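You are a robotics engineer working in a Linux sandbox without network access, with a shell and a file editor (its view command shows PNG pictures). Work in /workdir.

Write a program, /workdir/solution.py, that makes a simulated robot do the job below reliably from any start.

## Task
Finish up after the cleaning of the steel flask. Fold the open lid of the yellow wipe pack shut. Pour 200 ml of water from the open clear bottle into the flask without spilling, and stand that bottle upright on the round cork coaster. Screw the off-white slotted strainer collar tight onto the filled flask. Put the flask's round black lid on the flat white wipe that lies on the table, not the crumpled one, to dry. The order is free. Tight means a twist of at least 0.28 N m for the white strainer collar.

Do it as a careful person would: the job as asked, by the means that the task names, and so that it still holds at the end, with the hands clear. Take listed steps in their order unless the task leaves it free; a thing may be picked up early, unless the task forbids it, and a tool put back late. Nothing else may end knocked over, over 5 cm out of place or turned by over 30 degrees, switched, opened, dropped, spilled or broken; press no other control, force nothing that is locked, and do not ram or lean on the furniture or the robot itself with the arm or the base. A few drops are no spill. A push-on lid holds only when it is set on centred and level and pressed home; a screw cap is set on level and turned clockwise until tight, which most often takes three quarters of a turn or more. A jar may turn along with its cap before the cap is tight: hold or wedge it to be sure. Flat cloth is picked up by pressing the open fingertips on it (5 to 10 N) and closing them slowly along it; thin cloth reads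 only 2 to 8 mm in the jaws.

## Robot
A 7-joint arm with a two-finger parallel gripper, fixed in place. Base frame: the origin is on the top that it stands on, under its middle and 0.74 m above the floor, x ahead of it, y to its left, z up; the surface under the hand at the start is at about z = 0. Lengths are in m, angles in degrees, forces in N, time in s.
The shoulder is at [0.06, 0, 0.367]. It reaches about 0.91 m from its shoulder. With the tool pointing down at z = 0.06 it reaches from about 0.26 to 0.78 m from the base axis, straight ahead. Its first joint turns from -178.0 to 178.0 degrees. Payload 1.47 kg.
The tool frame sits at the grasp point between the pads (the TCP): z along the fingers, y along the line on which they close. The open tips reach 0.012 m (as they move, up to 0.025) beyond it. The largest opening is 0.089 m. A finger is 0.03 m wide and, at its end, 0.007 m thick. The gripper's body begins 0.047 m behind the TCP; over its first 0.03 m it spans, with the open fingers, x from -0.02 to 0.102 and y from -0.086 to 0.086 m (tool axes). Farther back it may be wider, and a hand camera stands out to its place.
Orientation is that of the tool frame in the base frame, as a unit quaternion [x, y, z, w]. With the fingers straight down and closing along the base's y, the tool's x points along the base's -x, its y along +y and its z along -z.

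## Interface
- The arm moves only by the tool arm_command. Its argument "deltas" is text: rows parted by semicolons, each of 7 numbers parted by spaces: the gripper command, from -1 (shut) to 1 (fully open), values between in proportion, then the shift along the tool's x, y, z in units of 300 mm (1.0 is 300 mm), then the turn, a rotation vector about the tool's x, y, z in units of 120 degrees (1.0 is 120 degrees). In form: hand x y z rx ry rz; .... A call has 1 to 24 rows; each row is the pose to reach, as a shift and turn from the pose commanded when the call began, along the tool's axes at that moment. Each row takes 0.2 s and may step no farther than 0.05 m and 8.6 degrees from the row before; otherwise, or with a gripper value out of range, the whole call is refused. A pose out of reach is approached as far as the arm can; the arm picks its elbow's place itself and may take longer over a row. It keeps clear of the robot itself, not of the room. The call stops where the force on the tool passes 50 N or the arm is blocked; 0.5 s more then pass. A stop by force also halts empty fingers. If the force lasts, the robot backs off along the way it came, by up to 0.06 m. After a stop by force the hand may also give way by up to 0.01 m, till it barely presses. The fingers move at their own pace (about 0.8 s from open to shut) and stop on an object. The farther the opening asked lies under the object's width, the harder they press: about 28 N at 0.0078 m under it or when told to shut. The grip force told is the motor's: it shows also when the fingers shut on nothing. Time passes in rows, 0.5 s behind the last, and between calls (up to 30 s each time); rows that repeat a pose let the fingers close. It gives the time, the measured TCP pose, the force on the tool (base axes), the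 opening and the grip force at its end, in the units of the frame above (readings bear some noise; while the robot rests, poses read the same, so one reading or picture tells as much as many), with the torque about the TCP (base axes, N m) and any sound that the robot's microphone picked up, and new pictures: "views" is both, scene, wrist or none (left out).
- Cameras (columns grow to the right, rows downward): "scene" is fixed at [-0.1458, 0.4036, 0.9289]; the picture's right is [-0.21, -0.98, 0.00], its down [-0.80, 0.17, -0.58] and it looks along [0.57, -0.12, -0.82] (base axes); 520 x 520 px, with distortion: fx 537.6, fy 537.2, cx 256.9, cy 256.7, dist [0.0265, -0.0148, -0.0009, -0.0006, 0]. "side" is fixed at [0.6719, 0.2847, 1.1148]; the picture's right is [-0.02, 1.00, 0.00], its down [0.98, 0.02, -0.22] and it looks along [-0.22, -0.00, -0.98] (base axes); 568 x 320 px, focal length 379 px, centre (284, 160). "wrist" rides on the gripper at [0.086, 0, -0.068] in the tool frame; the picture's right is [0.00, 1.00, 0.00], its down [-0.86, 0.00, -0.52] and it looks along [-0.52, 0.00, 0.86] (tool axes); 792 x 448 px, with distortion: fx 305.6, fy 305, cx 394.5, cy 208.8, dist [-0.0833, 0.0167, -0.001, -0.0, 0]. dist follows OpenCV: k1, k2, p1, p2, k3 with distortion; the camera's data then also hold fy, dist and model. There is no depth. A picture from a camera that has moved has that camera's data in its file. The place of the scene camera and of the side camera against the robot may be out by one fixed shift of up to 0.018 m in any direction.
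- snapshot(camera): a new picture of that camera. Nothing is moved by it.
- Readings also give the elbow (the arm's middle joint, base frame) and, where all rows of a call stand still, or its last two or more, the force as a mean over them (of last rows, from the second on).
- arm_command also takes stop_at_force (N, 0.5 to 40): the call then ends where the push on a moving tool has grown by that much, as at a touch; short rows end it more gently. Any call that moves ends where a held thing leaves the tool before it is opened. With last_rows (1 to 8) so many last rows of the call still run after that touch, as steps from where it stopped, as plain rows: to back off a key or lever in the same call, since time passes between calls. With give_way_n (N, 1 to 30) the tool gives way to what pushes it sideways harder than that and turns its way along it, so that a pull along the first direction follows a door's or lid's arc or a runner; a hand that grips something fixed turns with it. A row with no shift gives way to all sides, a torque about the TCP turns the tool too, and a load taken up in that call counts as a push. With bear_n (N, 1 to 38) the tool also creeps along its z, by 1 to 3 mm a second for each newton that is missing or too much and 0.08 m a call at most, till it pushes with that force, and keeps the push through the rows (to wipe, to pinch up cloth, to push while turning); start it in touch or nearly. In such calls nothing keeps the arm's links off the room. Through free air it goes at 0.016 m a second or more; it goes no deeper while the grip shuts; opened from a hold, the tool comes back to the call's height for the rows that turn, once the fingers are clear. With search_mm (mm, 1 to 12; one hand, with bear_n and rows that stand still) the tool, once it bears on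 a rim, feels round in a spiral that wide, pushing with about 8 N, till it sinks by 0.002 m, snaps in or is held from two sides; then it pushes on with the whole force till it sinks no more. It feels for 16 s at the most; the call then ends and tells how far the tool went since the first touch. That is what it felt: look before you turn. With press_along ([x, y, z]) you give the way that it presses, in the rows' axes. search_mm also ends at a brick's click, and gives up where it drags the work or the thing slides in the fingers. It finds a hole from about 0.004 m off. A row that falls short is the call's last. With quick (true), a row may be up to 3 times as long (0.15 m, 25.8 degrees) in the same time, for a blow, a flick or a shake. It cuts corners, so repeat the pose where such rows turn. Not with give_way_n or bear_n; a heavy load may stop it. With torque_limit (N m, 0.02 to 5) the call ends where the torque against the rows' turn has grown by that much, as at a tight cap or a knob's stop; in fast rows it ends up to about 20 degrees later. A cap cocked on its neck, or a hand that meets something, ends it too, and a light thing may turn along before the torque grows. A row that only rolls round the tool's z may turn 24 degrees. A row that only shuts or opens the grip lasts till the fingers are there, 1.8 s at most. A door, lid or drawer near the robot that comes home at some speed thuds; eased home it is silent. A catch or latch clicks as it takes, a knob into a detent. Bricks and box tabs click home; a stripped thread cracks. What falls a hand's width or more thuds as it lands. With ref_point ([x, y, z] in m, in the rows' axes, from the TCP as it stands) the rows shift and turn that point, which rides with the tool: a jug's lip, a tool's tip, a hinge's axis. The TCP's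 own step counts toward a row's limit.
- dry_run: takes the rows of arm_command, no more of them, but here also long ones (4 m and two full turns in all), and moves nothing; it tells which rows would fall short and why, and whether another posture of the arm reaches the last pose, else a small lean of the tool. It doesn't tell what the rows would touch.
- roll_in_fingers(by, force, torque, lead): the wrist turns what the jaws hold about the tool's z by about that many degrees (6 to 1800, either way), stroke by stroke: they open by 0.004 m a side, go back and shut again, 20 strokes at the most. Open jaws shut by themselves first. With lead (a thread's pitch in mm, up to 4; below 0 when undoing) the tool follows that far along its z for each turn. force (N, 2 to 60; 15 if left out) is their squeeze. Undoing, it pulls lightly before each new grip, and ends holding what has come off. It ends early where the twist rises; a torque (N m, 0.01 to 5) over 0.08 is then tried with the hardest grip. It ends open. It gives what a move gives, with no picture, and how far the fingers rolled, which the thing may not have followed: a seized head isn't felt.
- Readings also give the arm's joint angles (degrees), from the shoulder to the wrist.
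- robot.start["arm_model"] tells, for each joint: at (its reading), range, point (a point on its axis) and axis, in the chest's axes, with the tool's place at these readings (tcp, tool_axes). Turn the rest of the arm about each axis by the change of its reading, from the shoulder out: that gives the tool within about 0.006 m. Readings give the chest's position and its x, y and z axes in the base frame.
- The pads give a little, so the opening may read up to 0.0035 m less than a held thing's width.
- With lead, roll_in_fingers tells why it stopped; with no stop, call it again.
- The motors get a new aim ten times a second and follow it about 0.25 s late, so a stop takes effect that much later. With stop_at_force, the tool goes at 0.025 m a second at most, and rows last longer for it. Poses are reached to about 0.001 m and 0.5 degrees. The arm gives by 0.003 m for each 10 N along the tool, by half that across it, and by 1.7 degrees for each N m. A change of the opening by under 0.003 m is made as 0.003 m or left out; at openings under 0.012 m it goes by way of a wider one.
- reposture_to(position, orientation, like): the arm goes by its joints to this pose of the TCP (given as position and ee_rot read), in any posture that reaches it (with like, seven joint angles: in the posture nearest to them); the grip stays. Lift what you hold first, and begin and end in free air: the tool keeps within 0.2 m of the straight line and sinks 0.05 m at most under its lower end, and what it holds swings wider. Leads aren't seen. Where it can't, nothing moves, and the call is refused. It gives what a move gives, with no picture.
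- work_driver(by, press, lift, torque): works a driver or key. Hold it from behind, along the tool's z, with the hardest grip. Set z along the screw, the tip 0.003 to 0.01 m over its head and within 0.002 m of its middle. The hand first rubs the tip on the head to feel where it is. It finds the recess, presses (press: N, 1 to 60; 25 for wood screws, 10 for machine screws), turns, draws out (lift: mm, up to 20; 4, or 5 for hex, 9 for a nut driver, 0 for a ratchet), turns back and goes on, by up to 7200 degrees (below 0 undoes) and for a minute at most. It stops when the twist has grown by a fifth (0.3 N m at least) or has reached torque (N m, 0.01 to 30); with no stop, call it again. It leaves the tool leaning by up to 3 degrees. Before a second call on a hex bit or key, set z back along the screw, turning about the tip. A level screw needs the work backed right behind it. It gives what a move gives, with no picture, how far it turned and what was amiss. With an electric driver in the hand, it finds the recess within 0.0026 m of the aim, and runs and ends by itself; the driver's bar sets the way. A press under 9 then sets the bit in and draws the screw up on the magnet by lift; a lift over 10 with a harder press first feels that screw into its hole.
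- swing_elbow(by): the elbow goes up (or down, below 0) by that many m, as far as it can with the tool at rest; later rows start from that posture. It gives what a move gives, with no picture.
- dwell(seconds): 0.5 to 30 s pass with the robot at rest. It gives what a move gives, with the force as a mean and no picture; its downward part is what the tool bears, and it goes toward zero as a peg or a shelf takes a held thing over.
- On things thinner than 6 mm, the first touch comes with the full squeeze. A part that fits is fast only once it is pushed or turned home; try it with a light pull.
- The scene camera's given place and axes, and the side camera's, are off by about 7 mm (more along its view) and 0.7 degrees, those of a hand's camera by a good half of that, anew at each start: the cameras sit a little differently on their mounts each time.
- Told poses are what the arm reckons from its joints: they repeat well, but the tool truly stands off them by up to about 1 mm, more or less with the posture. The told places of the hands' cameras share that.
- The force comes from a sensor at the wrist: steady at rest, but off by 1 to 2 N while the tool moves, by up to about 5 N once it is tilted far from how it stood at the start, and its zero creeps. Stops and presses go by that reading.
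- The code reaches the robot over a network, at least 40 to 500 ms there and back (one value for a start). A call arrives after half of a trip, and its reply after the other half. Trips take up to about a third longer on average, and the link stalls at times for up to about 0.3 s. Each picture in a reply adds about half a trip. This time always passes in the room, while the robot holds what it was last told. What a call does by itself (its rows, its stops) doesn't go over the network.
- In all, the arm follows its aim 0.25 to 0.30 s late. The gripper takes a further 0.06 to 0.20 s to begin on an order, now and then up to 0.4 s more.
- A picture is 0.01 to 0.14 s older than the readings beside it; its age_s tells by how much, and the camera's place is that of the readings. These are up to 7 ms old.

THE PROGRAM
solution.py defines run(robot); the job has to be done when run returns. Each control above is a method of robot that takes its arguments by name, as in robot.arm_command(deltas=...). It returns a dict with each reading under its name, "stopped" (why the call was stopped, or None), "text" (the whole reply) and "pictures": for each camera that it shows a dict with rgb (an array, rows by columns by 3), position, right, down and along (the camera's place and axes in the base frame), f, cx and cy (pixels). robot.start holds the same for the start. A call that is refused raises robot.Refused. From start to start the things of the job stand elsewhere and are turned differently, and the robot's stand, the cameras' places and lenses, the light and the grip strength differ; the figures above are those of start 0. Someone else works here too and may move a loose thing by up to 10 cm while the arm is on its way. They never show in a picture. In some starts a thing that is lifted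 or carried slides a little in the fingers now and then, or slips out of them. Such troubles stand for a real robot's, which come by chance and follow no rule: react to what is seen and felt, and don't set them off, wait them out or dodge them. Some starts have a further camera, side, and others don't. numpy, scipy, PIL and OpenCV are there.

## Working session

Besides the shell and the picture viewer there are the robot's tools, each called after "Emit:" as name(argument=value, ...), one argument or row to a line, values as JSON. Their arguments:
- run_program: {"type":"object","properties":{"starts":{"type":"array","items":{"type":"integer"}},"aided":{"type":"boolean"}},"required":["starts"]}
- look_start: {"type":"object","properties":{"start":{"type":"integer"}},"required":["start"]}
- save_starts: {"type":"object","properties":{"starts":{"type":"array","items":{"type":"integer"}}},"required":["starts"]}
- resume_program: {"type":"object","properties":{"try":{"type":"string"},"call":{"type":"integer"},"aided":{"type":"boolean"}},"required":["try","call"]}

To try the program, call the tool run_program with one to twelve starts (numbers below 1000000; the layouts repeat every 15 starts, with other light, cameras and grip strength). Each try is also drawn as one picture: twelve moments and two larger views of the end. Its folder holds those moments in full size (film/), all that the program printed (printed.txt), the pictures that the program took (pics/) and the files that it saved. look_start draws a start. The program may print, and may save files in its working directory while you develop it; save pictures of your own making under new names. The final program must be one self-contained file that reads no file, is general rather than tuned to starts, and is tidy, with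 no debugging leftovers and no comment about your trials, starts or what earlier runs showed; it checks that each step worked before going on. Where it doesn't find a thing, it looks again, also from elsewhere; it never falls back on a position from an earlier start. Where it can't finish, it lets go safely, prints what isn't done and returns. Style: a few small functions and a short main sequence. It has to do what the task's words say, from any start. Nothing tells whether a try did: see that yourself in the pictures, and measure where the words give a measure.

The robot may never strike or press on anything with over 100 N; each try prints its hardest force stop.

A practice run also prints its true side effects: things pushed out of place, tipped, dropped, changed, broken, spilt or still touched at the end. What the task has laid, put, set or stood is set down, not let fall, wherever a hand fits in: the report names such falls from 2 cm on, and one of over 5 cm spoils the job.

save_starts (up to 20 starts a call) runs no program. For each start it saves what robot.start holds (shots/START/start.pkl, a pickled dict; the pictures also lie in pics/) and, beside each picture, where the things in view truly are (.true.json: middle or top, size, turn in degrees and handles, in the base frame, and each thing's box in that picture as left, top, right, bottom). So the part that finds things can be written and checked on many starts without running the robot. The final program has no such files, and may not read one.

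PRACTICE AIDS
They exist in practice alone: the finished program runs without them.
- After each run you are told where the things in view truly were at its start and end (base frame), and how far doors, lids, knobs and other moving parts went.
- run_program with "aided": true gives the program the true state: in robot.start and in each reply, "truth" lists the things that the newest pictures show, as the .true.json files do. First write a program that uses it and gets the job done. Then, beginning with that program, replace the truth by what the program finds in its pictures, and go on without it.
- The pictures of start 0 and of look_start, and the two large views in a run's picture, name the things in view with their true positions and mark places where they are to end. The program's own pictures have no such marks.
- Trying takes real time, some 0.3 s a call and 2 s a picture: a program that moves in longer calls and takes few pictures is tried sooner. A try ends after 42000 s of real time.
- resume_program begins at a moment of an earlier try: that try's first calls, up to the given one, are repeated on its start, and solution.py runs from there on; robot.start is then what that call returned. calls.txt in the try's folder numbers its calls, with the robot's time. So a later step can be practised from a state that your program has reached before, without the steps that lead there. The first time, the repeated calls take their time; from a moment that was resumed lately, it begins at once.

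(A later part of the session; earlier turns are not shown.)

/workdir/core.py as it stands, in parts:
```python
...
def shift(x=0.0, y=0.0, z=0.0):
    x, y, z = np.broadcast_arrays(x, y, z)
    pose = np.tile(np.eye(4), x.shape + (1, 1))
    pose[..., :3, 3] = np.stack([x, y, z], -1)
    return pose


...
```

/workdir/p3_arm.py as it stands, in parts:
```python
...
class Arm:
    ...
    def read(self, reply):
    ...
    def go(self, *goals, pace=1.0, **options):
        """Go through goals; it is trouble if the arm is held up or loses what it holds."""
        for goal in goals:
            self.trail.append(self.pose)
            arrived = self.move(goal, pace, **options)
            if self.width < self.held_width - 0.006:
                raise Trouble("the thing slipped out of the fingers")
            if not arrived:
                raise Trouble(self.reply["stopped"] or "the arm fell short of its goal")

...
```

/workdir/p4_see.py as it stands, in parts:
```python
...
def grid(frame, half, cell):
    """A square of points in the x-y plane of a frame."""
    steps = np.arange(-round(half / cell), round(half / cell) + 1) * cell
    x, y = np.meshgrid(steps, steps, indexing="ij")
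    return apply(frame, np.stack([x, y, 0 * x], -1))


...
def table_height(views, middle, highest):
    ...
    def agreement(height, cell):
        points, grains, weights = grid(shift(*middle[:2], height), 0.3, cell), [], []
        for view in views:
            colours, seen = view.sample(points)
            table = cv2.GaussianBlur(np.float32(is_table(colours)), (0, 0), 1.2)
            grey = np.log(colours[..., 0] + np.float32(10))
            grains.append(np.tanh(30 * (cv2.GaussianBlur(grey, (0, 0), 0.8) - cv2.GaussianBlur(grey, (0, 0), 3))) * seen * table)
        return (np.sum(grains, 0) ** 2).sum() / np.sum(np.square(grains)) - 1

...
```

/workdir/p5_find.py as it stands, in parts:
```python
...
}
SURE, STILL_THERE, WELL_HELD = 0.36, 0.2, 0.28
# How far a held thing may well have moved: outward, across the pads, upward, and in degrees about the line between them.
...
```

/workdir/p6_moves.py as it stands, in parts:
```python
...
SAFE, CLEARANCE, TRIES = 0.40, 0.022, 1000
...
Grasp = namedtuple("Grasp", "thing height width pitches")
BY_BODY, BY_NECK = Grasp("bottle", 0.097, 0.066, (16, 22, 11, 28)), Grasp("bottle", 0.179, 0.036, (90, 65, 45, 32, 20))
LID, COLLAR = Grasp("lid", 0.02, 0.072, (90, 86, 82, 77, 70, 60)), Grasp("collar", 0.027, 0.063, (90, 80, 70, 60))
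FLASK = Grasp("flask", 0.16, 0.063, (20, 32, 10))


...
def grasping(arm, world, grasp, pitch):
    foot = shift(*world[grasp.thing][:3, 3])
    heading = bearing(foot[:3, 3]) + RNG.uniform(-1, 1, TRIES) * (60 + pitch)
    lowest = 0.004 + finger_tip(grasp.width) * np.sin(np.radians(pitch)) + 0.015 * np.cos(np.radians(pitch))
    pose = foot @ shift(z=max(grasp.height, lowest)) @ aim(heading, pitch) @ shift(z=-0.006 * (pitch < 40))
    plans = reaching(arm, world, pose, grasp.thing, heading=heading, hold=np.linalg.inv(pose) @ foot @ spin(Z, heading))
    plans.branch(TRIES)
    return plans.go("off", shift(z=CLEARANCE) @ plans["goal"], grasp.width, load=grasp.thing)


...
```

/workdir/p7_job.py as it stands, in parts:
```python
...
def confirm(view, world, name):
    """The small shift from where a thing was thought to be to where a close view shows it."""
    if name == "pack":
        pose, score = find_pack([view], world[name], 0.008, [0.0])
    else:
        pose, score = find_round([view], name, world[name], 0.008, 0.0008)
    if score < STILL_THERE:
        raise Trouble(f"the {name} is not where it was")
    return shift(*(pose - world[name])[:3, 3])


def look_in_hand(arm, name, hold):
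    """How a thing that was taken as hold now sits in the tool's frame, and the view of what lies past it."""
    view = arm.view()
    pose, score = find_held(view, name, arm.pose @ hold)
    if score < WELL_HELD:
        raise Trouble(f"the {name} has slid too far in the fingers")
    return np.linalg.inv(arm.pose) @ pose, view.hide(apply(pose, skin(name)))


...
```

```bash
cd /workdir && cat dev_hooks.py build.py t_pc.py
```

```text
import sys,time,pickle,traceback
np.set_printoptions(suppress=True,precision=3,linewidth=200)
LOG=open('log.txt','w'); ARM=[None]; CLOSE=[]; T0=time.time()
def log(*a):
    print('%5.0f'%(ARM[0].reply['t'] if ARM[0] else 0),'#%d'%N[0],*a,file=LOG,flush=True)
N=[0]
def wrap(name,after,owner=None):
    f=getattr(owner,name) if owner else globals()[name]
    def g(*a,**k):
        r=f(*a,**k); after(r,*a,**k); return r
    if owner: setattr(owner,name,g)
    else: globals()[name]=g
def _read(r,arm,reply):
    ARM[0]=arm; N[0]+=1
    if reply.get('heard') or (reply.get('stopped') and 'as was asked' not in reply['stopped']) or 'short' in reply.get('text',''): log('  reply',reply.get('heard'),reply.get('stopped'),'F',arm.force,'w',arm.width,('SHORT '+reply['text'][max(0,reply['text'].index('short')-100):][:260].replace('\n',' ')) if 'short' in reply.get('text','') else '')
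wrap('read',_read,Arm)
def _view(r,arm): N[0]+=1; r.n=N[0]; r.tool=arm.pose
wrap('view',_view,Arm)
def _fr(r,views,name,foot,reach,cell,*a,**k):
    if not k.get('circles') and cell!=0.0007: log('  find',name,len(views),'reach',reach,'score %.2f'%r[1],r[0][:3,3],'d',((r[0]-foot)[:3,3]*1e3).round(1) if reach<.1 else '')
wrap('find_round',_fr)
wrap('find_pack',lambda r,views,near,reach,turns: log('  pack',len(views),'%.2f'%r[1],r[0][:3,3],((r[0]-near)[:3,3]*1e3).round(1)) if reach<.05 else 0)
_confirm=confirm
def confirm(view,world,name):
    CLOSE.append(dict(kind='confirm',view=view,name=name,pose=world.at.get(name))); return _confirm(view,world,name)
_held=find_held
def find_held(view,name,pose):
    CLOSE.append(dict(kind='slide',view=copy(view),name=name,pose=pose)); CLOSE[-1]['view'].clear=view.clear.copy()
    r,sc=_held(view,name,pose); m,t=gap(np.eye(4),np.linalg.inv(pose)@r); top=(np.linalg.inv(pose)@r@(0,0,PROFILES[name][0][0],1))[:3]-(0,0,PROFILES[name][0][0])
    log('  slide',name,'foot',(m*1e3).round(1),'top',(top*1e3).round(1),'swing %.1f'%t[1],'score %.2f'%sc,'tilt %.2f'%np.degrees(np.arccos(r[2,2].clip(-1,1)))); HOLD[0]=np.linalg.inv(ARM[0].pose)@r; return r,sc
HOLD=[None]
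_rest=Arm.rest
def rest(arm,seconds):
    r=_rest(arm,seconds)
    if seconds==5.0:
        log('  pour end: tilt by hold %.2f'%np.degrees(np.arccos((arm.pose@HOLD[0])[2,2])),'T',arm.torque,'F',arm.force)
    return r
Arm.rest=rest
wrap('take_bearings',lambda r,arm,w: (log('top %.4f'%w.top,'middle',w.middle,'mount',gap(np.eye(4),arm.mount)),pickle.dump(arm.mount,open('mount.pkl','wb'))))
def _seek(r,w,views):
    log('seen',{n:w.at[n][:2,3].round(4).tolist() for n in sorted(w.seen)},'flap',w.flap,'views',[v.n for v in views],'real %.0f'%(time.time()-T0))
    cv2.imwrite('map%04d.png'%N[0],np.uint8((w.to_rim>0)*100+(w.to_clutter==0)*155-w.wipe*50)[::-1,::-1])
wrap('seek_all',_seek)
wrap('weigh',lambda r,arm: log('WEIGHT %.1f'%r))
_tip=tip_bottle
def tip_bottle(arm,world,plan,weight,left):
    log('TIP from %.1f to %.1f tilt %.2f'%(weight,left,np.interp(left,*np.transpose(WEIGHT_LEFT_AT_TILT))),'twist %.0f'%plan['twist']); return _tip(arm,world,plan,weight,left)
def _begin(r,arm,world,plans):
    if 'look' not in r: log('plan n',len(plans),'cost %.1f'%r['cost'],'pitch %.0f'%np.degrees(np.arcsin(-r['goal'][2,2].clip(-1,1))),'h %.2f'%(r['via']-r['down'])[2,3] if 'via' in r else '','q',np.degrees(r['first_q']).round(),'real %.0f'%(time.time()-T0))
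wrap('begin',_begin,Arm)
wrap('take',lambda r,arm,g,h: log('  took',g.thing,'w',arm.width,'ff',arm.reply['finger_force']) if h>.02 else 0)
wrap('touch_down',lambda r,arm,pose: log('  touch',r,'dz %.1f'%((arm.pose-pose)[2,3]*1e3),'z %.4f'%arm.pose[2,3],'F',arm.force))
wrap('step',lambda r,p,load,turn=0,**k: log('   press',load,turn,'j7 %.0f'%np.degrees(p.arm.q[6]),p.arm.pose[:3,3].round(4).tolist(),'F',(p.arm.force-p.zero_force).round(1),'Tz %.2f'%r,'STOP' if p.arm.reply['stopped'] else ''),Press)
wrap('tighten',lambda r,*a: log('TWIST %.2f'%r))
_letgo=let_go
def let_go(arm,world):
    log('TROUBLE',sys.exc_info()[1],[f.name+':'+str(f.lineno) for f in traceback.extract_tb(sys.exc_info()[2])[2:]]); _letgo(arm,world)
def _step(what,do):
    def g(arm,world):
        log('STEP',what); do(arm,world); g.w=world
        if do.__name__=='pour': print('poured %.0f of %.0f'%(world.poured,world.full_weight))
        if do.__name__=='screw_collar': print('twist %.2f'%world.twist)
    return g
STEPS=tuple((w,_step(w,d),c) for w,d,c in STEPS)
_run=run
def run(robot):
    try: _run(robot)
    finally:
        log('END real %.0f'%(time.time()-T0))
        for c in CLOSE: c['view']=dict(vars(c['view']),clear=c['view'].clear>0)
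        pickle.dump(CLOSE,open('close.pkl','wb'))
import sys,glob,re
parts=[re.sub(r'^from p\d_\w+ import \*\n','',open(f).read()) for f in sorted(glob.glob('/workdir/p[0-9]_*.py'))]
src='\n\n'.join(parts)
open('/workdir/core.py','w').write(src)
if len(sys.argv)>1: src+='\n\n'+open('/workdir/dev_hooks.py').read()+'\n'+'\n'.join(sys.argv[2:])+'\n'
open('/workdir/solution.py','w').write(src); print(len(src.splitlines()),'lines')
from t_plan import *
G=Grasp("bottle",0.12,0.066,(36,28,20))
for s in map(int,sys.argv[1:]):
    W=world(s); W.flap=0; a=types.SimpleNamespace(model=Model(pickle.load(open(f'shots/{s}/start.pkl','rb')))); print(s,end=': ')
    tryit('body',lambda p:carrying(a,W,G,W['coaster'][:3,3]+.006*Z,p,None),G.pitches)
    tryit('neck',lambda p:carrying(a,W,BY_NECK,W['coaster'][:3,3]+.006*Z,p,None),BY_NECK.pitches); print()
```

```bash
cd /workdir && cat t_plan.py && ls runs/030_start68 && grep -v "find \|press \|touch \|pack " runs/030_start68/log.txt | cut -c1-260 | head -70
```

```text
from devtools import *
from p6_moves import *
import sys,time,types,os
M=pickle.load(open('v/maps.pkl','rb'))
def world(s):
    W=layout(s); W.flap=115; p0,table,cl=M[W.top]; cells=W.cells(); src=apply(p0@np.linalg.inv(W.at['pack']),cells)
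    W.table=W.lookup(table,src); W.to_clutter=ndimage.distance_transform_edt(~W.lookup(cl,src))*CELL; W.clutter_height=.035
    W.to_rim=ndimage.distance_transform_edt(W.table)*CELL
    W.to_edge=ndimage.distance_transform_edt(hull(W.table|(np.hypot(cells[...,0],cells[...,1])<.3)))*CELL+float(os.environ.get('EDGE',0))
    return W
def tryit(tag,f,options):
    t=time.time(); out=[]; best=None
    for o in options:
        try:
            P=f(o); b=P.best(); out.append(f'{o if np.isscalar(o) else ""}:{len(P)}c{b["cost"]:.1f}'+(f'h{(b["via"]-b["down"])[2,3]:.2f}' if "via" in b else ''))
            if best is None or b['cost']<best['cost']: best=b
            if b['cost']<2.5+.5*len([x for x in out if 'F' not in x]): break
        except Trouble as e:
            import traceback; fr=[x for x in traceback.extract_tb(e.__traceback__) if 'p6_' in x.filename][-1]
            out.append(f'{o if np.isscalar(o) else ""}:F{fr.lineno}')
    print(tag,*out,f'{time.time()-t:.0f}s',end=' | ',flush=True); return best
def check(W,a):
    tryit('fold',lambda o:folding(a,W),[0]); W.flap=0
    tryit('pour',lambda p:pouring(a,W,p),BY_BODY.pitches)
    tryit('coaster',lambda p:carrying(a,W,BY_NECK,W['coaster'][:3,3]+.006*Z,p,'coaster'),BY_NECK.pitches); W.at['bottle']=W['coaster']
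    tryit('lid',lambda p:carrying(a,W,LID,W['wipe'][:3,3],p,None),LID.pitches); W.at['lid']=W['wipe']
    if not reached_from_above(a.model,W['flask'][None,:3,3],.01)[0]:
        b=tryit('MOVE',lambda o:carrying(a,W,FLASK,o[0],o[1],None),product(nearer_spots(a.model,W),FLASK.pitches))
        if b: old=W['flask']; W.at['flask']=shift(*(b['down']@b['hold'])[:3,3]); print((W['flask']-old)[:2,3].round(2),end=' ')
    tryit('collar',lambda p:carrying(a,W,COLLAR,W['flask'][:3,3]+.202*Z,p,'flask'),COLLAR.pitches)
    W.at['closed flask']=W.at.pop('flask'); W.at.pop('collar'); W.seen.add('closed flask')
    tryit('screw',lambda o:screwing(a,W),[0])
    print()
if __name__=='__main__':
  for s in map(int,sys.argv[1:]):
    W=world(s); a=types.SimpleNamespace(model=Model(pickle.load(open(f'shots/{s}/start.pkl','rb')))); print(s,end=': '); check(W,a)
calls.txt
close.pkl
film
film.png
log.txt
map0025.png
map0055.png
map0085.png
map0141.png
map0364.png
map0410.png
map0442.png
map0474.png
map0506.png
map0538.png
map0586.png
map0618.png
map0650.png
map0682.png
map0714.png
map0746.png
map0776.png
map0808.png
map0840.png
map0872.png
map0904.png
mount.pkl
pics
printed.txt
solution.py
   43 #25 seen {'bottle': [0.4357, 0.3163], 'capped bottle': [0.5353, 0.4617], 'coaster': [0.8089, 0.434], 'collar': [0.6104, 0.3307], 'cup': [0.7739, 0.315], 'flask': [0.6665, 0.4125], 'lid': [0.5056, 0.1552], 'pack': [0.6547, 0.0855], 'wipe': [0.3169, 0.2014
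   43 #25 top 0.2698 middle [0.59  0.301 0.27 ] mount (array([-0.005,  0.003,  0.001]), array([ 0.053, -0.03 ,  0.088]))
  101 #55 seen {'bottle': [0.4357, 0.3153], 'capped bottle': [0.5354, 0.4613], 'coaster': [0.8086, 0.4339], 'collar': [0.6087, 0.33], 'cup': [0.7734, 0.3152], 'flask': [0.6659, 0.4112], 'lid': [0.5055, 0.1552], 'pack': [0.6548, 0.0861], 'wipe': [0.3178, 0.2013
  101 #55 top 0.2703 middle [0.59  0.301 0.27 ] mount (array([-0.005,  0.003,  0.001]), array([ 0.092, -0.011,  0.099]))
  161 #85 seen {'bottle': [0.4359, 0.3154], 'capped bottle': [0.5356, 0.4611], 'coaster': [0.8088, 0.4338], 'collar': [0.6102, 0.3304], 'cup': [0.7735, 0.3152], 'flask': [0.6658, 0.4112], 'lid': [0.5056, 0.1552], 'pack': [0.6549, 0.0861], 'wipe': [0.3178, 0.20
  161 #85 STEP fold the wipe pack's lid shut
  170 #87 plan n 489 cost 2.3 pitch 70  q [  0.   8.  -0.  75.   8.  60. -13.] real 164
  203 #105   reply click None F [ 1.92 -0.59 10.58] w 0.0 
  266 #141 seen {'bottle': [0.4358, 0.3154], 'capped bottle': [0.5355, 0.461], 'coaster': [0.8087, 0.4338], 'collar': [0.6092, 0.3302], 'cup': [0.7735, 0.3151], 'flask': [0.6662, 0.4115], 'lid': [0.5057, 0.1552], 'pack': [0.6563, 0.0864], 'wipe': [0.3176, 0.20
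  266 #141 STEP pour 200 ml into the flask
  277 #143 plan n 371 cost 2.3 pitch 16  q [   1.  -10.  -10.  110.   67.  117. -109.] real 271
  400 #223 WEIGHT 353.6
  400 #223 TIP from 353.6 to 151.6 tilt 90.34 twist 75
  404 #225   took bottle w 0.0649 ff 27.7
  422 #231   slide bottle foot [ 0.9 -0.8 -1.2] top [-1.  -0.8 -1.2] swing -0.6 score 0.34 tilt 44.56
  432 #236   slide bottle foot [-1.   0.8 -0.3] top [ 0.3  0.8 -0.3] swing 0.4 score 0.36 tilt 74.37
  436 #239   slide bottle foot [0.  0.  0.1] top [0.1 0.  0.1] swing 0.0 score 0.37 tilt 74.37
  449 #243   slide bottle foot [ 0.3  0.2 -0.3] top [-0.3  0.2 -0.3] swing -0.2 score 0.37 tilt 88.73
  458 #245   pour end: tilt by hold 90.69 T [0.05 0.03 0.12] F [ 1.23 -0.58 -1.59]
  482 #254   slide bottle foot [ 0.7 -1.1  1.4] top [-0.8 -1.1  1.4] swing -0.5 score 0.33 tilt 0.98
  607 #333 WEIGHT 150.6
  656 #364 seen {'bottle': [0.4366, 0.316], 'capped bottle': [0.5354, 0.4613], 'coaster': [0.8089, 0.4339], 'collar': [0.61, 0.3297], 'cup': [0.7734, 0.3153], 'flask': [0.6656, 0.4114], 'lid': [0.5057, 0.1552], 'pack': [0.6561, 0.0867], 'wipe': [0.3177, 0.2014
  656 #364 STEP stand the bottle on the coaster
  689 #365 plan n 461 cost 8.0 pitch 32 h 0.18 q [ 12. -12. -10.  98.  51.  97. -90.] real 3298
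  703 #372   took bottle w 0.0328 ff 27.8
  721 #378   reply None stopped in row 15: the held thing left the tool; the commanded pose is now the measured one F [ 0.3 -1.1 -1. ] w 0.0 
  721 #378 TROUBLE the thing slipped out of the fingers ['bottle_to_coaster:1223', 'carry:1102', 'go:387']
  774 #410 seen {'bottle': [0.7007, 0.3557], 'capped bottle': [0.5354, 0.4613], 'coaster': [0.8087, 0.434], 'collar': [0.6091, 0.3302], 'cup': [0.7738, 0.315], 'flask': [0.6656, 0.4115], 'lid': [0.5057, 0.1553], 'pack': [0.656, 0.0867], 'wipe': [0.3178, 0.2016
  774 #410 STEP stand the bottle on the coaster
  774 #410 TROUBLE found no clear way ['bottle_to_coaster:1223', 'carry:1092', 'cheapest:325']
  837 #442 seen {'bottle': [0.7008, 0.3557], 'capped bottle': [0.5354, 0.4613], 'coaster': [0.8085, 0.434], 'collar': [0.6088, 0.3297], 'cup': [0.7734, 0.3159], 'flask': [0.6657, 0.4118], 'lid': [0.5056, 0.1554], 'pack': [0.6561, 0.0868], 'wipe': [0.3178, 0.20
  837 #442 STEP stand the bottle on the coaster
  837 #442 TROUBLE found no clear way ['bottle_to_coaster:1223', 'carry:1092', 'cheapest:325']
  899 #474 seen {'bottle': [0.7008, 0.3557], 'capped bottle': [0.5355, 0.461], 'coaster': [0.8086, 0.4338], 'collar': [0.6087, 0.3295], 'cup': [0.7735, 0.3155], 'flask': [0.6656, 0.4114], 'lid': [0.5056, 0.1552], 'pack': [0.6561, 0.0866], 'wipe': [0.3176, 0.20
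  899 #474 STEP stand the bottle on the coaster
  899 #474 TROUBLE found no clear way ['bottle_to_coaster:1223', 'carry:1092', 'cheapest:325']
  962 #506 seen {'bottle': [0.7008, 0.3558], 'capped bottle': [0.5355, 0.4611], 'coaster': [0.8085, 0.4338], 'collar': [0.6089, 0.3297], 'cup': [0.7738, 0.315], 'flask': [0.6656, 0.4114], 'lid': [0.5057, 0.1552], 'pack': [0.6562, 0.0866], 'wipe': [0.3177, 0.20
  962 #506 STEP stand the bottle on the coaster
  962 #506 TROUBLE found no clear way ['bottle_to_coaster:1223', 'carry:1092', 'cheapest:325']
 1023 #538 seen {'bottle': [0.7009, 0.3558], 'capped bottle': [0.5356, 0.4612], 'coaster': [0.8086, 0.4338], 'collar': [0.6094, 0.3305], 'cup': [0.7738, 0.315], 'flask': [0.6657, 0.4117], 'lid': [0.5057, 0.1554], 'pack': [0.6561, 0.0868], 'wipe': [0.3183, 0.20
 1023 #538 STEP put the black lid on the flat wipe
 1035 #539 plan n 475 cost 1.9 pitch 90 h 0.02 q [  22.   -7.    2.   76.   -2.  108. -142.] real 3780
 1049 #546   took lid w 0.0724 ff 27.9
 1128 #586 seen {'bottle': [0.7008, 0.3558], 'capped bottle': [0.5355, 0.4612], 'coaster': [0.8085, 0.4339], 'collar': [0.6088, 0.3295], 'cup': [0.7735, 0.3153], 'flask': [0.6658, 0.4113], 'lid': [0.3202, 0.2012], 'pack': [0.6561, 0.0866], 'wipe': [0.3208, 0.2
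 1128 #586 STEP set the collar on the flask
 1128 #586 TROUBLE found no clear way ['seat_collar:1257', 'fetched_flask:1236', 'carry:1092', 'cheapest:325']
 1191 #618 seen {'bottle': [0.7009, 0.3558], 'capped bottle': [0.5355, 0.4612], 'coaster': [0.8086, 0.4339], 'collar': [0.6089, 0.3296], 'cup': [0.7738, 0.3149], 'flask': [0.6657, 0.4119], 'lid': [0.3205, 0.2012], 'pack': [0.6563, 0.0865], 'wipe': [0.3214, 0.2
 1191 #618 STEP set the collar on the flask
 1191 #618 TROUBLE found no clear way ['seat_collar:1257', 'fetched_flask:1236', 'carry:1092', 'cheapest:325']
 1257 #650 seen {'bottle': [0.7009, 0.3557], 'capped bottle': [0.5357, 0.4611], 'coaster': [0.8087, 0.4337], 'collar': [0.609, 0.3295], 'cup': [0.7739, 0.3148], 'flask': [0.6657, 0.4113], 'lid': [0.3203, 0.2012], 'pack': [0.6561, 0.0865], 'wipe': [0.3211, 0.20
 1257 #650 STEP set the collar on the flask
 1257 #650 TROUBLE found no clear way ['seat_collar:1257', 'fetched_flask:1236', 'carry:1092', 'cheapest:325']
 1320 #682 seen {'bottle': [0.7008, 0.3557], 'capped bottle': [0.5355, 0.461], 'coaster': [0.8083, 0.4339], 'collar': [0.6089, 0.3297], 'cup': [0.7734, 0.3155], 'flask': [0.6655, 0.4114], 'lid': [0.3203, 0.2012], 'pack': [0.6561, 0.0867], 'wipe': [0.3212, 0.20
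 1320 #682 STEP set the collar on the flask
 1320 #682 TROUBLE found no clear way ['seat_collar:1257', 'fetched_flask:1236', 'carry:1092', 'cheapest:325']
 1383 #714 seen {'bottle': [0.7008, 0.3556], 'capped bottle': [0.5355, 0.4609], 'coaster': [0.8085, 0.4336], 'collar': [0.6087, 0.3292], 'cup': [0.7737, 0.315], 'flask': [0.6656, 0.4116], 'lid': [0.3202, 0.2011], 'pack': [0.656, 0.0864], 'wipe': [0.321, 0.203]
 1383 #714 STEP set the collar on the flask
 1383 #714 TROUBLE found no clear way ['seat_collar:1257', 'fetched_flask:1236', 'carry:1092', 'cheapest:325']
 1446 #746 seen {'bottle': [0.7008, 0.3557], 'capped bottle': [0.5355, 0.4612], 'coaster': [0.8083, 0.4338], 'collar': [0.6089, 0.3295], 'cup': [0.7737, 0.3148], 'flask': [0.6655, 0.4114], 'lid': [0.3202, 0.2014], 'pack': [0.656, 0.0867], 'wipe': [0.321, 0.203
 1446 #746 STEP screw the collar tight
 1446 #746 TROUBLE found no clear way ['screw_collar:1292', 'fetched_flask:1236', 'carry:1092', 'cheapest:325']
 1502 #776 seen {'bottle': [0.7009, 0.3556], 'capped bottle': [0.5356, 0.461], 'coaster': [0.8088, 0.4336], 'collar': [0.6088, 0.3295], 'cup': [0.7737, 0.3149], 'flask': [0.6654, 0.4112], 'lid': [0.3202, 0.2012], 'pack': [0.6563, 0.0864], 'wipe': [0.321, 0.203
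 1502 #776 STEP screw the collar tight
 1502 #776 TROUBLE found no clear way ['screw_collar:1292', 'fetched_flask:1236', 'carry:1092', 'cheapest:325']
 1565 #808 seen {'bottle': [0.7008, 0.3558], 'capped bottle': [0.5356, 0.4612], 'coaster': [0.8086, 0.4338], 'collar': [0.6088, 0.3296], 'cup': [0.7739, 0.3148], 'flask': [0.6656, 0.4112], 'lid': [0.3201, 0.2012], 'pack': [0.6559, 0.0866], 'wipe': [0.3211, 0.2
 1565 #808 STEP screw the collar tight
 1565 #808 TROUBLE found no clear way ['screw_collar:1292', 'fetched_flask:1236', 'carry:1092', 'cheapest:325']
 1631 #840 seen {'bottle': [0.701, 0.3558], 'capped bottle': [0.5356, 0.4613], 'coaster': [0.8085, 0.4339], 'collar': [0.609, 0.3299], 'cup': [0.7739, 0.3148], 'flask': [0.6656, 0.4112], 'lid': [0.3202, 0.2011], 'pack': [0.6563, 0.0866], 'wipe': [0.3209, 0.202
 1631 #840 STEP screw the collar tight
 1631 #840 TROUBLE found no clear way ['screw_collar:1292', 'fetched_flask:1236', 'carry:1092', 'cheapest:325']
```

```bash
cd /workdir && sed -n 368,380p runs/030_start68/calls.txt | cut -c1-220; grep -h "took" runs/030_*/log.txt runs/027_*/log.txt | awk '{print $4,$5,$6,$7}' | sort | uniq -c | awk '{print $2,$3,$4,$5}' | tr '\n' ';'; cat devtools.py replay.py
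```

```text
368 695.4 s snapshot
369 699.0 s arm_command
370 701.1 s arm_command
371 702.7 s arm_command
372 705.6 s arm_command
373 709.7 s arm_command
374 714.5 s arm_command
375 715.9 s dwell
376 716.3 s snapshot
377 720.8 s arm_command
378 722.7 s dwell
379 725.3 s arm_command
380 728.4 s arm_command
bottle w 0.0328 ff;bottle w 0.0352 ;bottle w 0.0352 ff;bottle w 0.0353 ;bottle w 0.0353 ff;bottle w 0.0356 ff;bottle w 0.0357 ;bottle w 0.0357 ff;bottle w 0.0631 ff;bottle w 0.0636 ff;bottle w 0.064 ;bottle w 0.064 ff;bottle w 0.0644 ff;bottle w 0.0645 ;bottle w 0.0648 ff;bottle w 0.0649 ;bottle w 0.0649 ff;bottle w 0.0651 ;bottle w 0.0651 ff;closed flask w 0.0644;closed flask w 0.0645;collar w 0.0619 ;collar w 0.0619 ff;collar w 0.062 ff;collar w 0.0623 ff;collar w 0.0631 ;collar w 0.0631 ff;collar w 0.0632 ff;collar w 0.0636 ;collar w 0.0636 ff;flask w 0.0633 ff;flask w 0.064 ;flask w 0.064 ff;lid w 0.072 ;lid w 0.072 ff;lid w 0.0721 ;lid w 0.0724 ;lid w 0.0724 ff;lid w 0.0725 ff;lid w 0.0728 ;lid w 0.0728 ff;lid w 0.0729 ;from p3_arm import *
import json, pickle
NAMES={'steel flask':'flask','water bottle':'bottle','frosted bottle':'capped bottle','white strainer collar':'collar','black flask lid':'lid','steel cup':'cup','coaster':'coaster','folded wipe':'wipe'}
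def layout(s):
    """true world of a layout from the saved truth (fixed things follow the pack)"""
    from truth import truth
    T=truth(s%15); w=World(T["steel flask"]["foot_top_z"][0])
    L=T['wipe pack lid']; ax=np.array(L['axis']); u=np.array([-ax[1],ax[0]]); u/=np.linalg.norm(u)
    yaw=np.degrees(np.arctan2(u[1],u[0])); c=np.array(L['pivot'][:2])+0.028*u
    w.at['pack']=shift(c[0],c[1],w.top)@spin(Z,yaw)
    p0=shift(0.582+0.028*.9207,0.485-0.028*.3903,0)@spin(Z,-22.97)
    w.rel=w.at['pack']@np.linalg.inv(p0)
    for n,p in (('collar',(0.467,0.269)),('cup',(0.363,0.394)),('capped bottle',(0.428,0.123))):
        w.at[n]=shift(*(w.rel@(*p,0,1))[:3])
    for k,n in NAMES.items():
        if k in T: w.at[n]=shift(*T[k]['centre'][:2],w.top)
    w.seen=set(w.at); return w
def brief(r,tag=''):
    print(tag,'t',r['t'],'p',r['position'],'F',r.get('mean force',r['contact_force']),'T',r['wrist_torque'],'w',r['width'],'ff',r['finger_force'],{k:v for k,v in r.items() if k not in ('t','position','mean force','contact_force','wrist_torque','width','finger_force','joint angles','elbow','text','truth','pictures','ee_rot','chest position','chest axes','stops so far',"joints allow a turn about the tool's z of") and v is not None},flush=True)
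def tr(r,*names):
    for t in r.get('truth',[]):
        if any(n in t['name'] for n in names): print('   ',{k:v for k,v in t.items() if k not in('box','size')})
def get(r,name):
    for t in r.get('truth',[]):
        if t['name']==name: return t
    return {}
def yaw(pose): return np.degrees(np.arctan2(pose[1,1],pose[0,1]))
def resume(robot,s):
    import os
    here=os.getcwd(); os.chdir('/workdir'); W=layout(s); os.chdir(here)
    if 'arm_model' not in robot.start: robot.start['arm_model']=pickle.load(open(f'/workdir/shots/{s%15}/start.pkl','rb'))['arm_model']
    return Arm(robot),W
from p7_job import *
from devtools import layout
import json,glob,re,pickle
def pic(f):
    d=json.load(open(f[:-4]+'.json')); d['rgb']=cv2.imread(f)[...,::-1].copy(); return d
def rounds(run):
    """list of (step before, views); first is the bearings round"""
    log=open(run+'/log.txt').read(); top=float(re.search(r'top (\S+)',log)[1]); mount=pickle.load(open(run+'/mount.pkl','rb'))
    F=[f for f in sorted(glob.glob(run+'/pics/*wrist.png'),key=lambda f:int(f.split('/')[-1].split('_')[0]))[1:]]
    Zs=np.array([json.load(open(f[:-4]+'.json'))['position'][2] for f in F]); hi=np.abs(Zs-top-.5)<.003; hi[:6]|=np.abs(Zs[:6]-Zs[0])<.003
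    F=[f for f,h in zip(F,hi) if h]; R=[]; step=''
    for l in log.splitlines():
        if 'STEP' in l: step=l.split('STEP ')[1]
        if ' seen ' in l: R.append((step,len(eval(re.search(r'views (\[.*?\])',l)[1])))); step='-'
    R=[('bearings',len(F)-sum(n for _,n in R))]+R; k=0
    for s,n in R:
        yield s,(lambda fs=F[k:k+n]:[View(pic(f),mount).hide_hand(FULL_OPEN) for f in fs]); k+=n
def top_of(run): return float(re.search(r'top (\S+)',open(run+'/log.txt').read())[1])
```

```bash
cd /workdir
python3 - <<'E'
import re
def sub(f,a,b):
    s=open(f).read(); assert s.count(a)==1,(f,a,s.count(a)); open(f,'w').write(s.replace(a,b))
sub('p5_find.py','SURE, STILL_THERE, WELL_HELD = 0.36, 0.2, 0.28','SURE, STILL_THERE = 0.36, 0.2')
sub('p7_job.py','if score < WELL_HELD:','if score < STILL_THERE:')
sub('p5_find.py','''points, grains, weights = grid''','''points, grains = grid''') if 0 else None
sub('p4_see.py','points, grains, weights = grid(shift(*middle[:2], height), 0.3, cell), [], []','points, grains = grid(shift(*middle[:2], height), 0.3, cell), []')
sub('p6_moves.py','''BY_BODY, BY_NECK = Grasp("bottle", 0.097, 0.066, (16, 22, 11, 28)), Grasp("bottle", 0.179, 0.036, (90, 65, 45, 32, 20))
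LID, COLLAR = Grasp("lid", 0.02, 0.072, (90, 86, 82, 77, 70, 60)), Grasp("collar", 0.027, 0.063, (90, 80, 70, 60))
FLASK = Grasp("flask", 0.16, 0.063, (20, 32, 10))
''','''BY_WAIST = Grasp("bottle", 0.097, 0.066, (16, 22, 11, 28))
BY_SHOULDER = Grasp("bottle", 0.116, 0.066, (36, 28, 20))
BY_NECK = Grasp("bottle", 0.179, 0.036, (90, 65, 45, 32, 20))
LID = Grasp("lid", 0.02, 0.072, (90, 86, 82, 77, 70, 60))
COLLAR = Grasp("collar", 0.027, 0.063, (90, 80, 70, 60))
FLASK = Grasp("flask", 0.16, 0.063, (20, 32, 10))
''')
for f in ('p6_moves.py','p7_job.py','t_plan.py'):
    s=open(f).read().replace('BY_BODY','BY_WAIST'); open(f,'w').write(s)
sub('p6_moves.py','''    return plans.go("off", shift(z=CLEARANCE) @ plans["goal"], grasp.width, load=grasp.thing)''',
'''    return plans.go("off", shift(z=CLEARANCE) @ plans["goal"], grasp.width, skip=[grasp.thing])''')
sub('p3_arm.py','if self.width < self.held_width - 0.006:','if self.width < 0.94 * self.held_width:')
E
grep -n "def carrying" -A 24 p6_moves.py
```

```text
76:def carrying(arm, world, grasp, spot, pitch, onto):
77-    """Take a thing, hold it where the camera sees the spot, and set it down there; the lower it is carried the better."""
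78-    plans, load = grasping(arm, world, grasp, pitch), dict(width=grasp.width, load=grasp.thing)
79-    plans["cost"] += 0.03 * abs(pitch - grasp.pitches[0])
80-    lean = spin(Y, plans.draw(0, 30) * plans.draw(0, 1) * (grasp in (LID, COLLAR)))
81-    plans.go("lifted", nudged(plans, shift(z=plans.draw(-0.12, 0.24).clip(0)) @ plans["off"], 0.2) @ lean, **load)
82-    plans.keep(np.resize(np.arange(len(plans)), 2 * TRIES))
83-    heading = bearing(spot) + plans.draw(-1, 1) * plans.draw(0, 60 + pitch)
84-    plans["rise"] = CLEARANCE + plans.draw(-0.15, 0.2).clip(0) * plans.draw(0, 1)
85-    plans["down"] = shift(*spot) @ spin(Z, heading) @ np.linalg.inv(plans["hold"])
86-    plans["above"] = shift(z=plans["rise"]) @ plans["down"]
87-    back = (0.05 + 0.4 * np.tan(np.radians(max(0, 60 - pitch)))) * (onto is not None)
88-    plans["peek"] = shift(*(spin(Z, heading)[:, :3, 0] * -back).T) @ shift(z=plans.draw(-back, back).clip(0.025 * (grasp is COLLAR))) @ plans["above"]
89-    via = between(plans["lifted"], plans["peek"], 0.5)
90-    via[:, 2, 3] = np.maximum(plans["lifted"][:, 2, 3], plans["peek"][:, 2, 3])
91-    plans["cost"] += 15 * (via[:, 2, 3] - plans["down"][:, 2, 3] - CLEARANCE)
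92-    plans.go("via", nudged(plans, via, 0.25), **load)
93-    plans.go("peek", plans["peek"], **load).go("above", plans["above"], **load).go("down", plans["down"], skip=[onto], **load)
94-    plans["spot"], plans.world = np.tile(spot, (len(plans), 1)), copy(world)
95-    plans.world.at = {**world.at, grasp.thing: shift(*spot)}
96-    return leaving(plans, grasp.thing, onto)
97-
98-
99-def pouring_pose(flask, way, twist, tilt):
100-    """The bottle's pose when it is tilted toward way, with its lip over the flask's mouth."""
```

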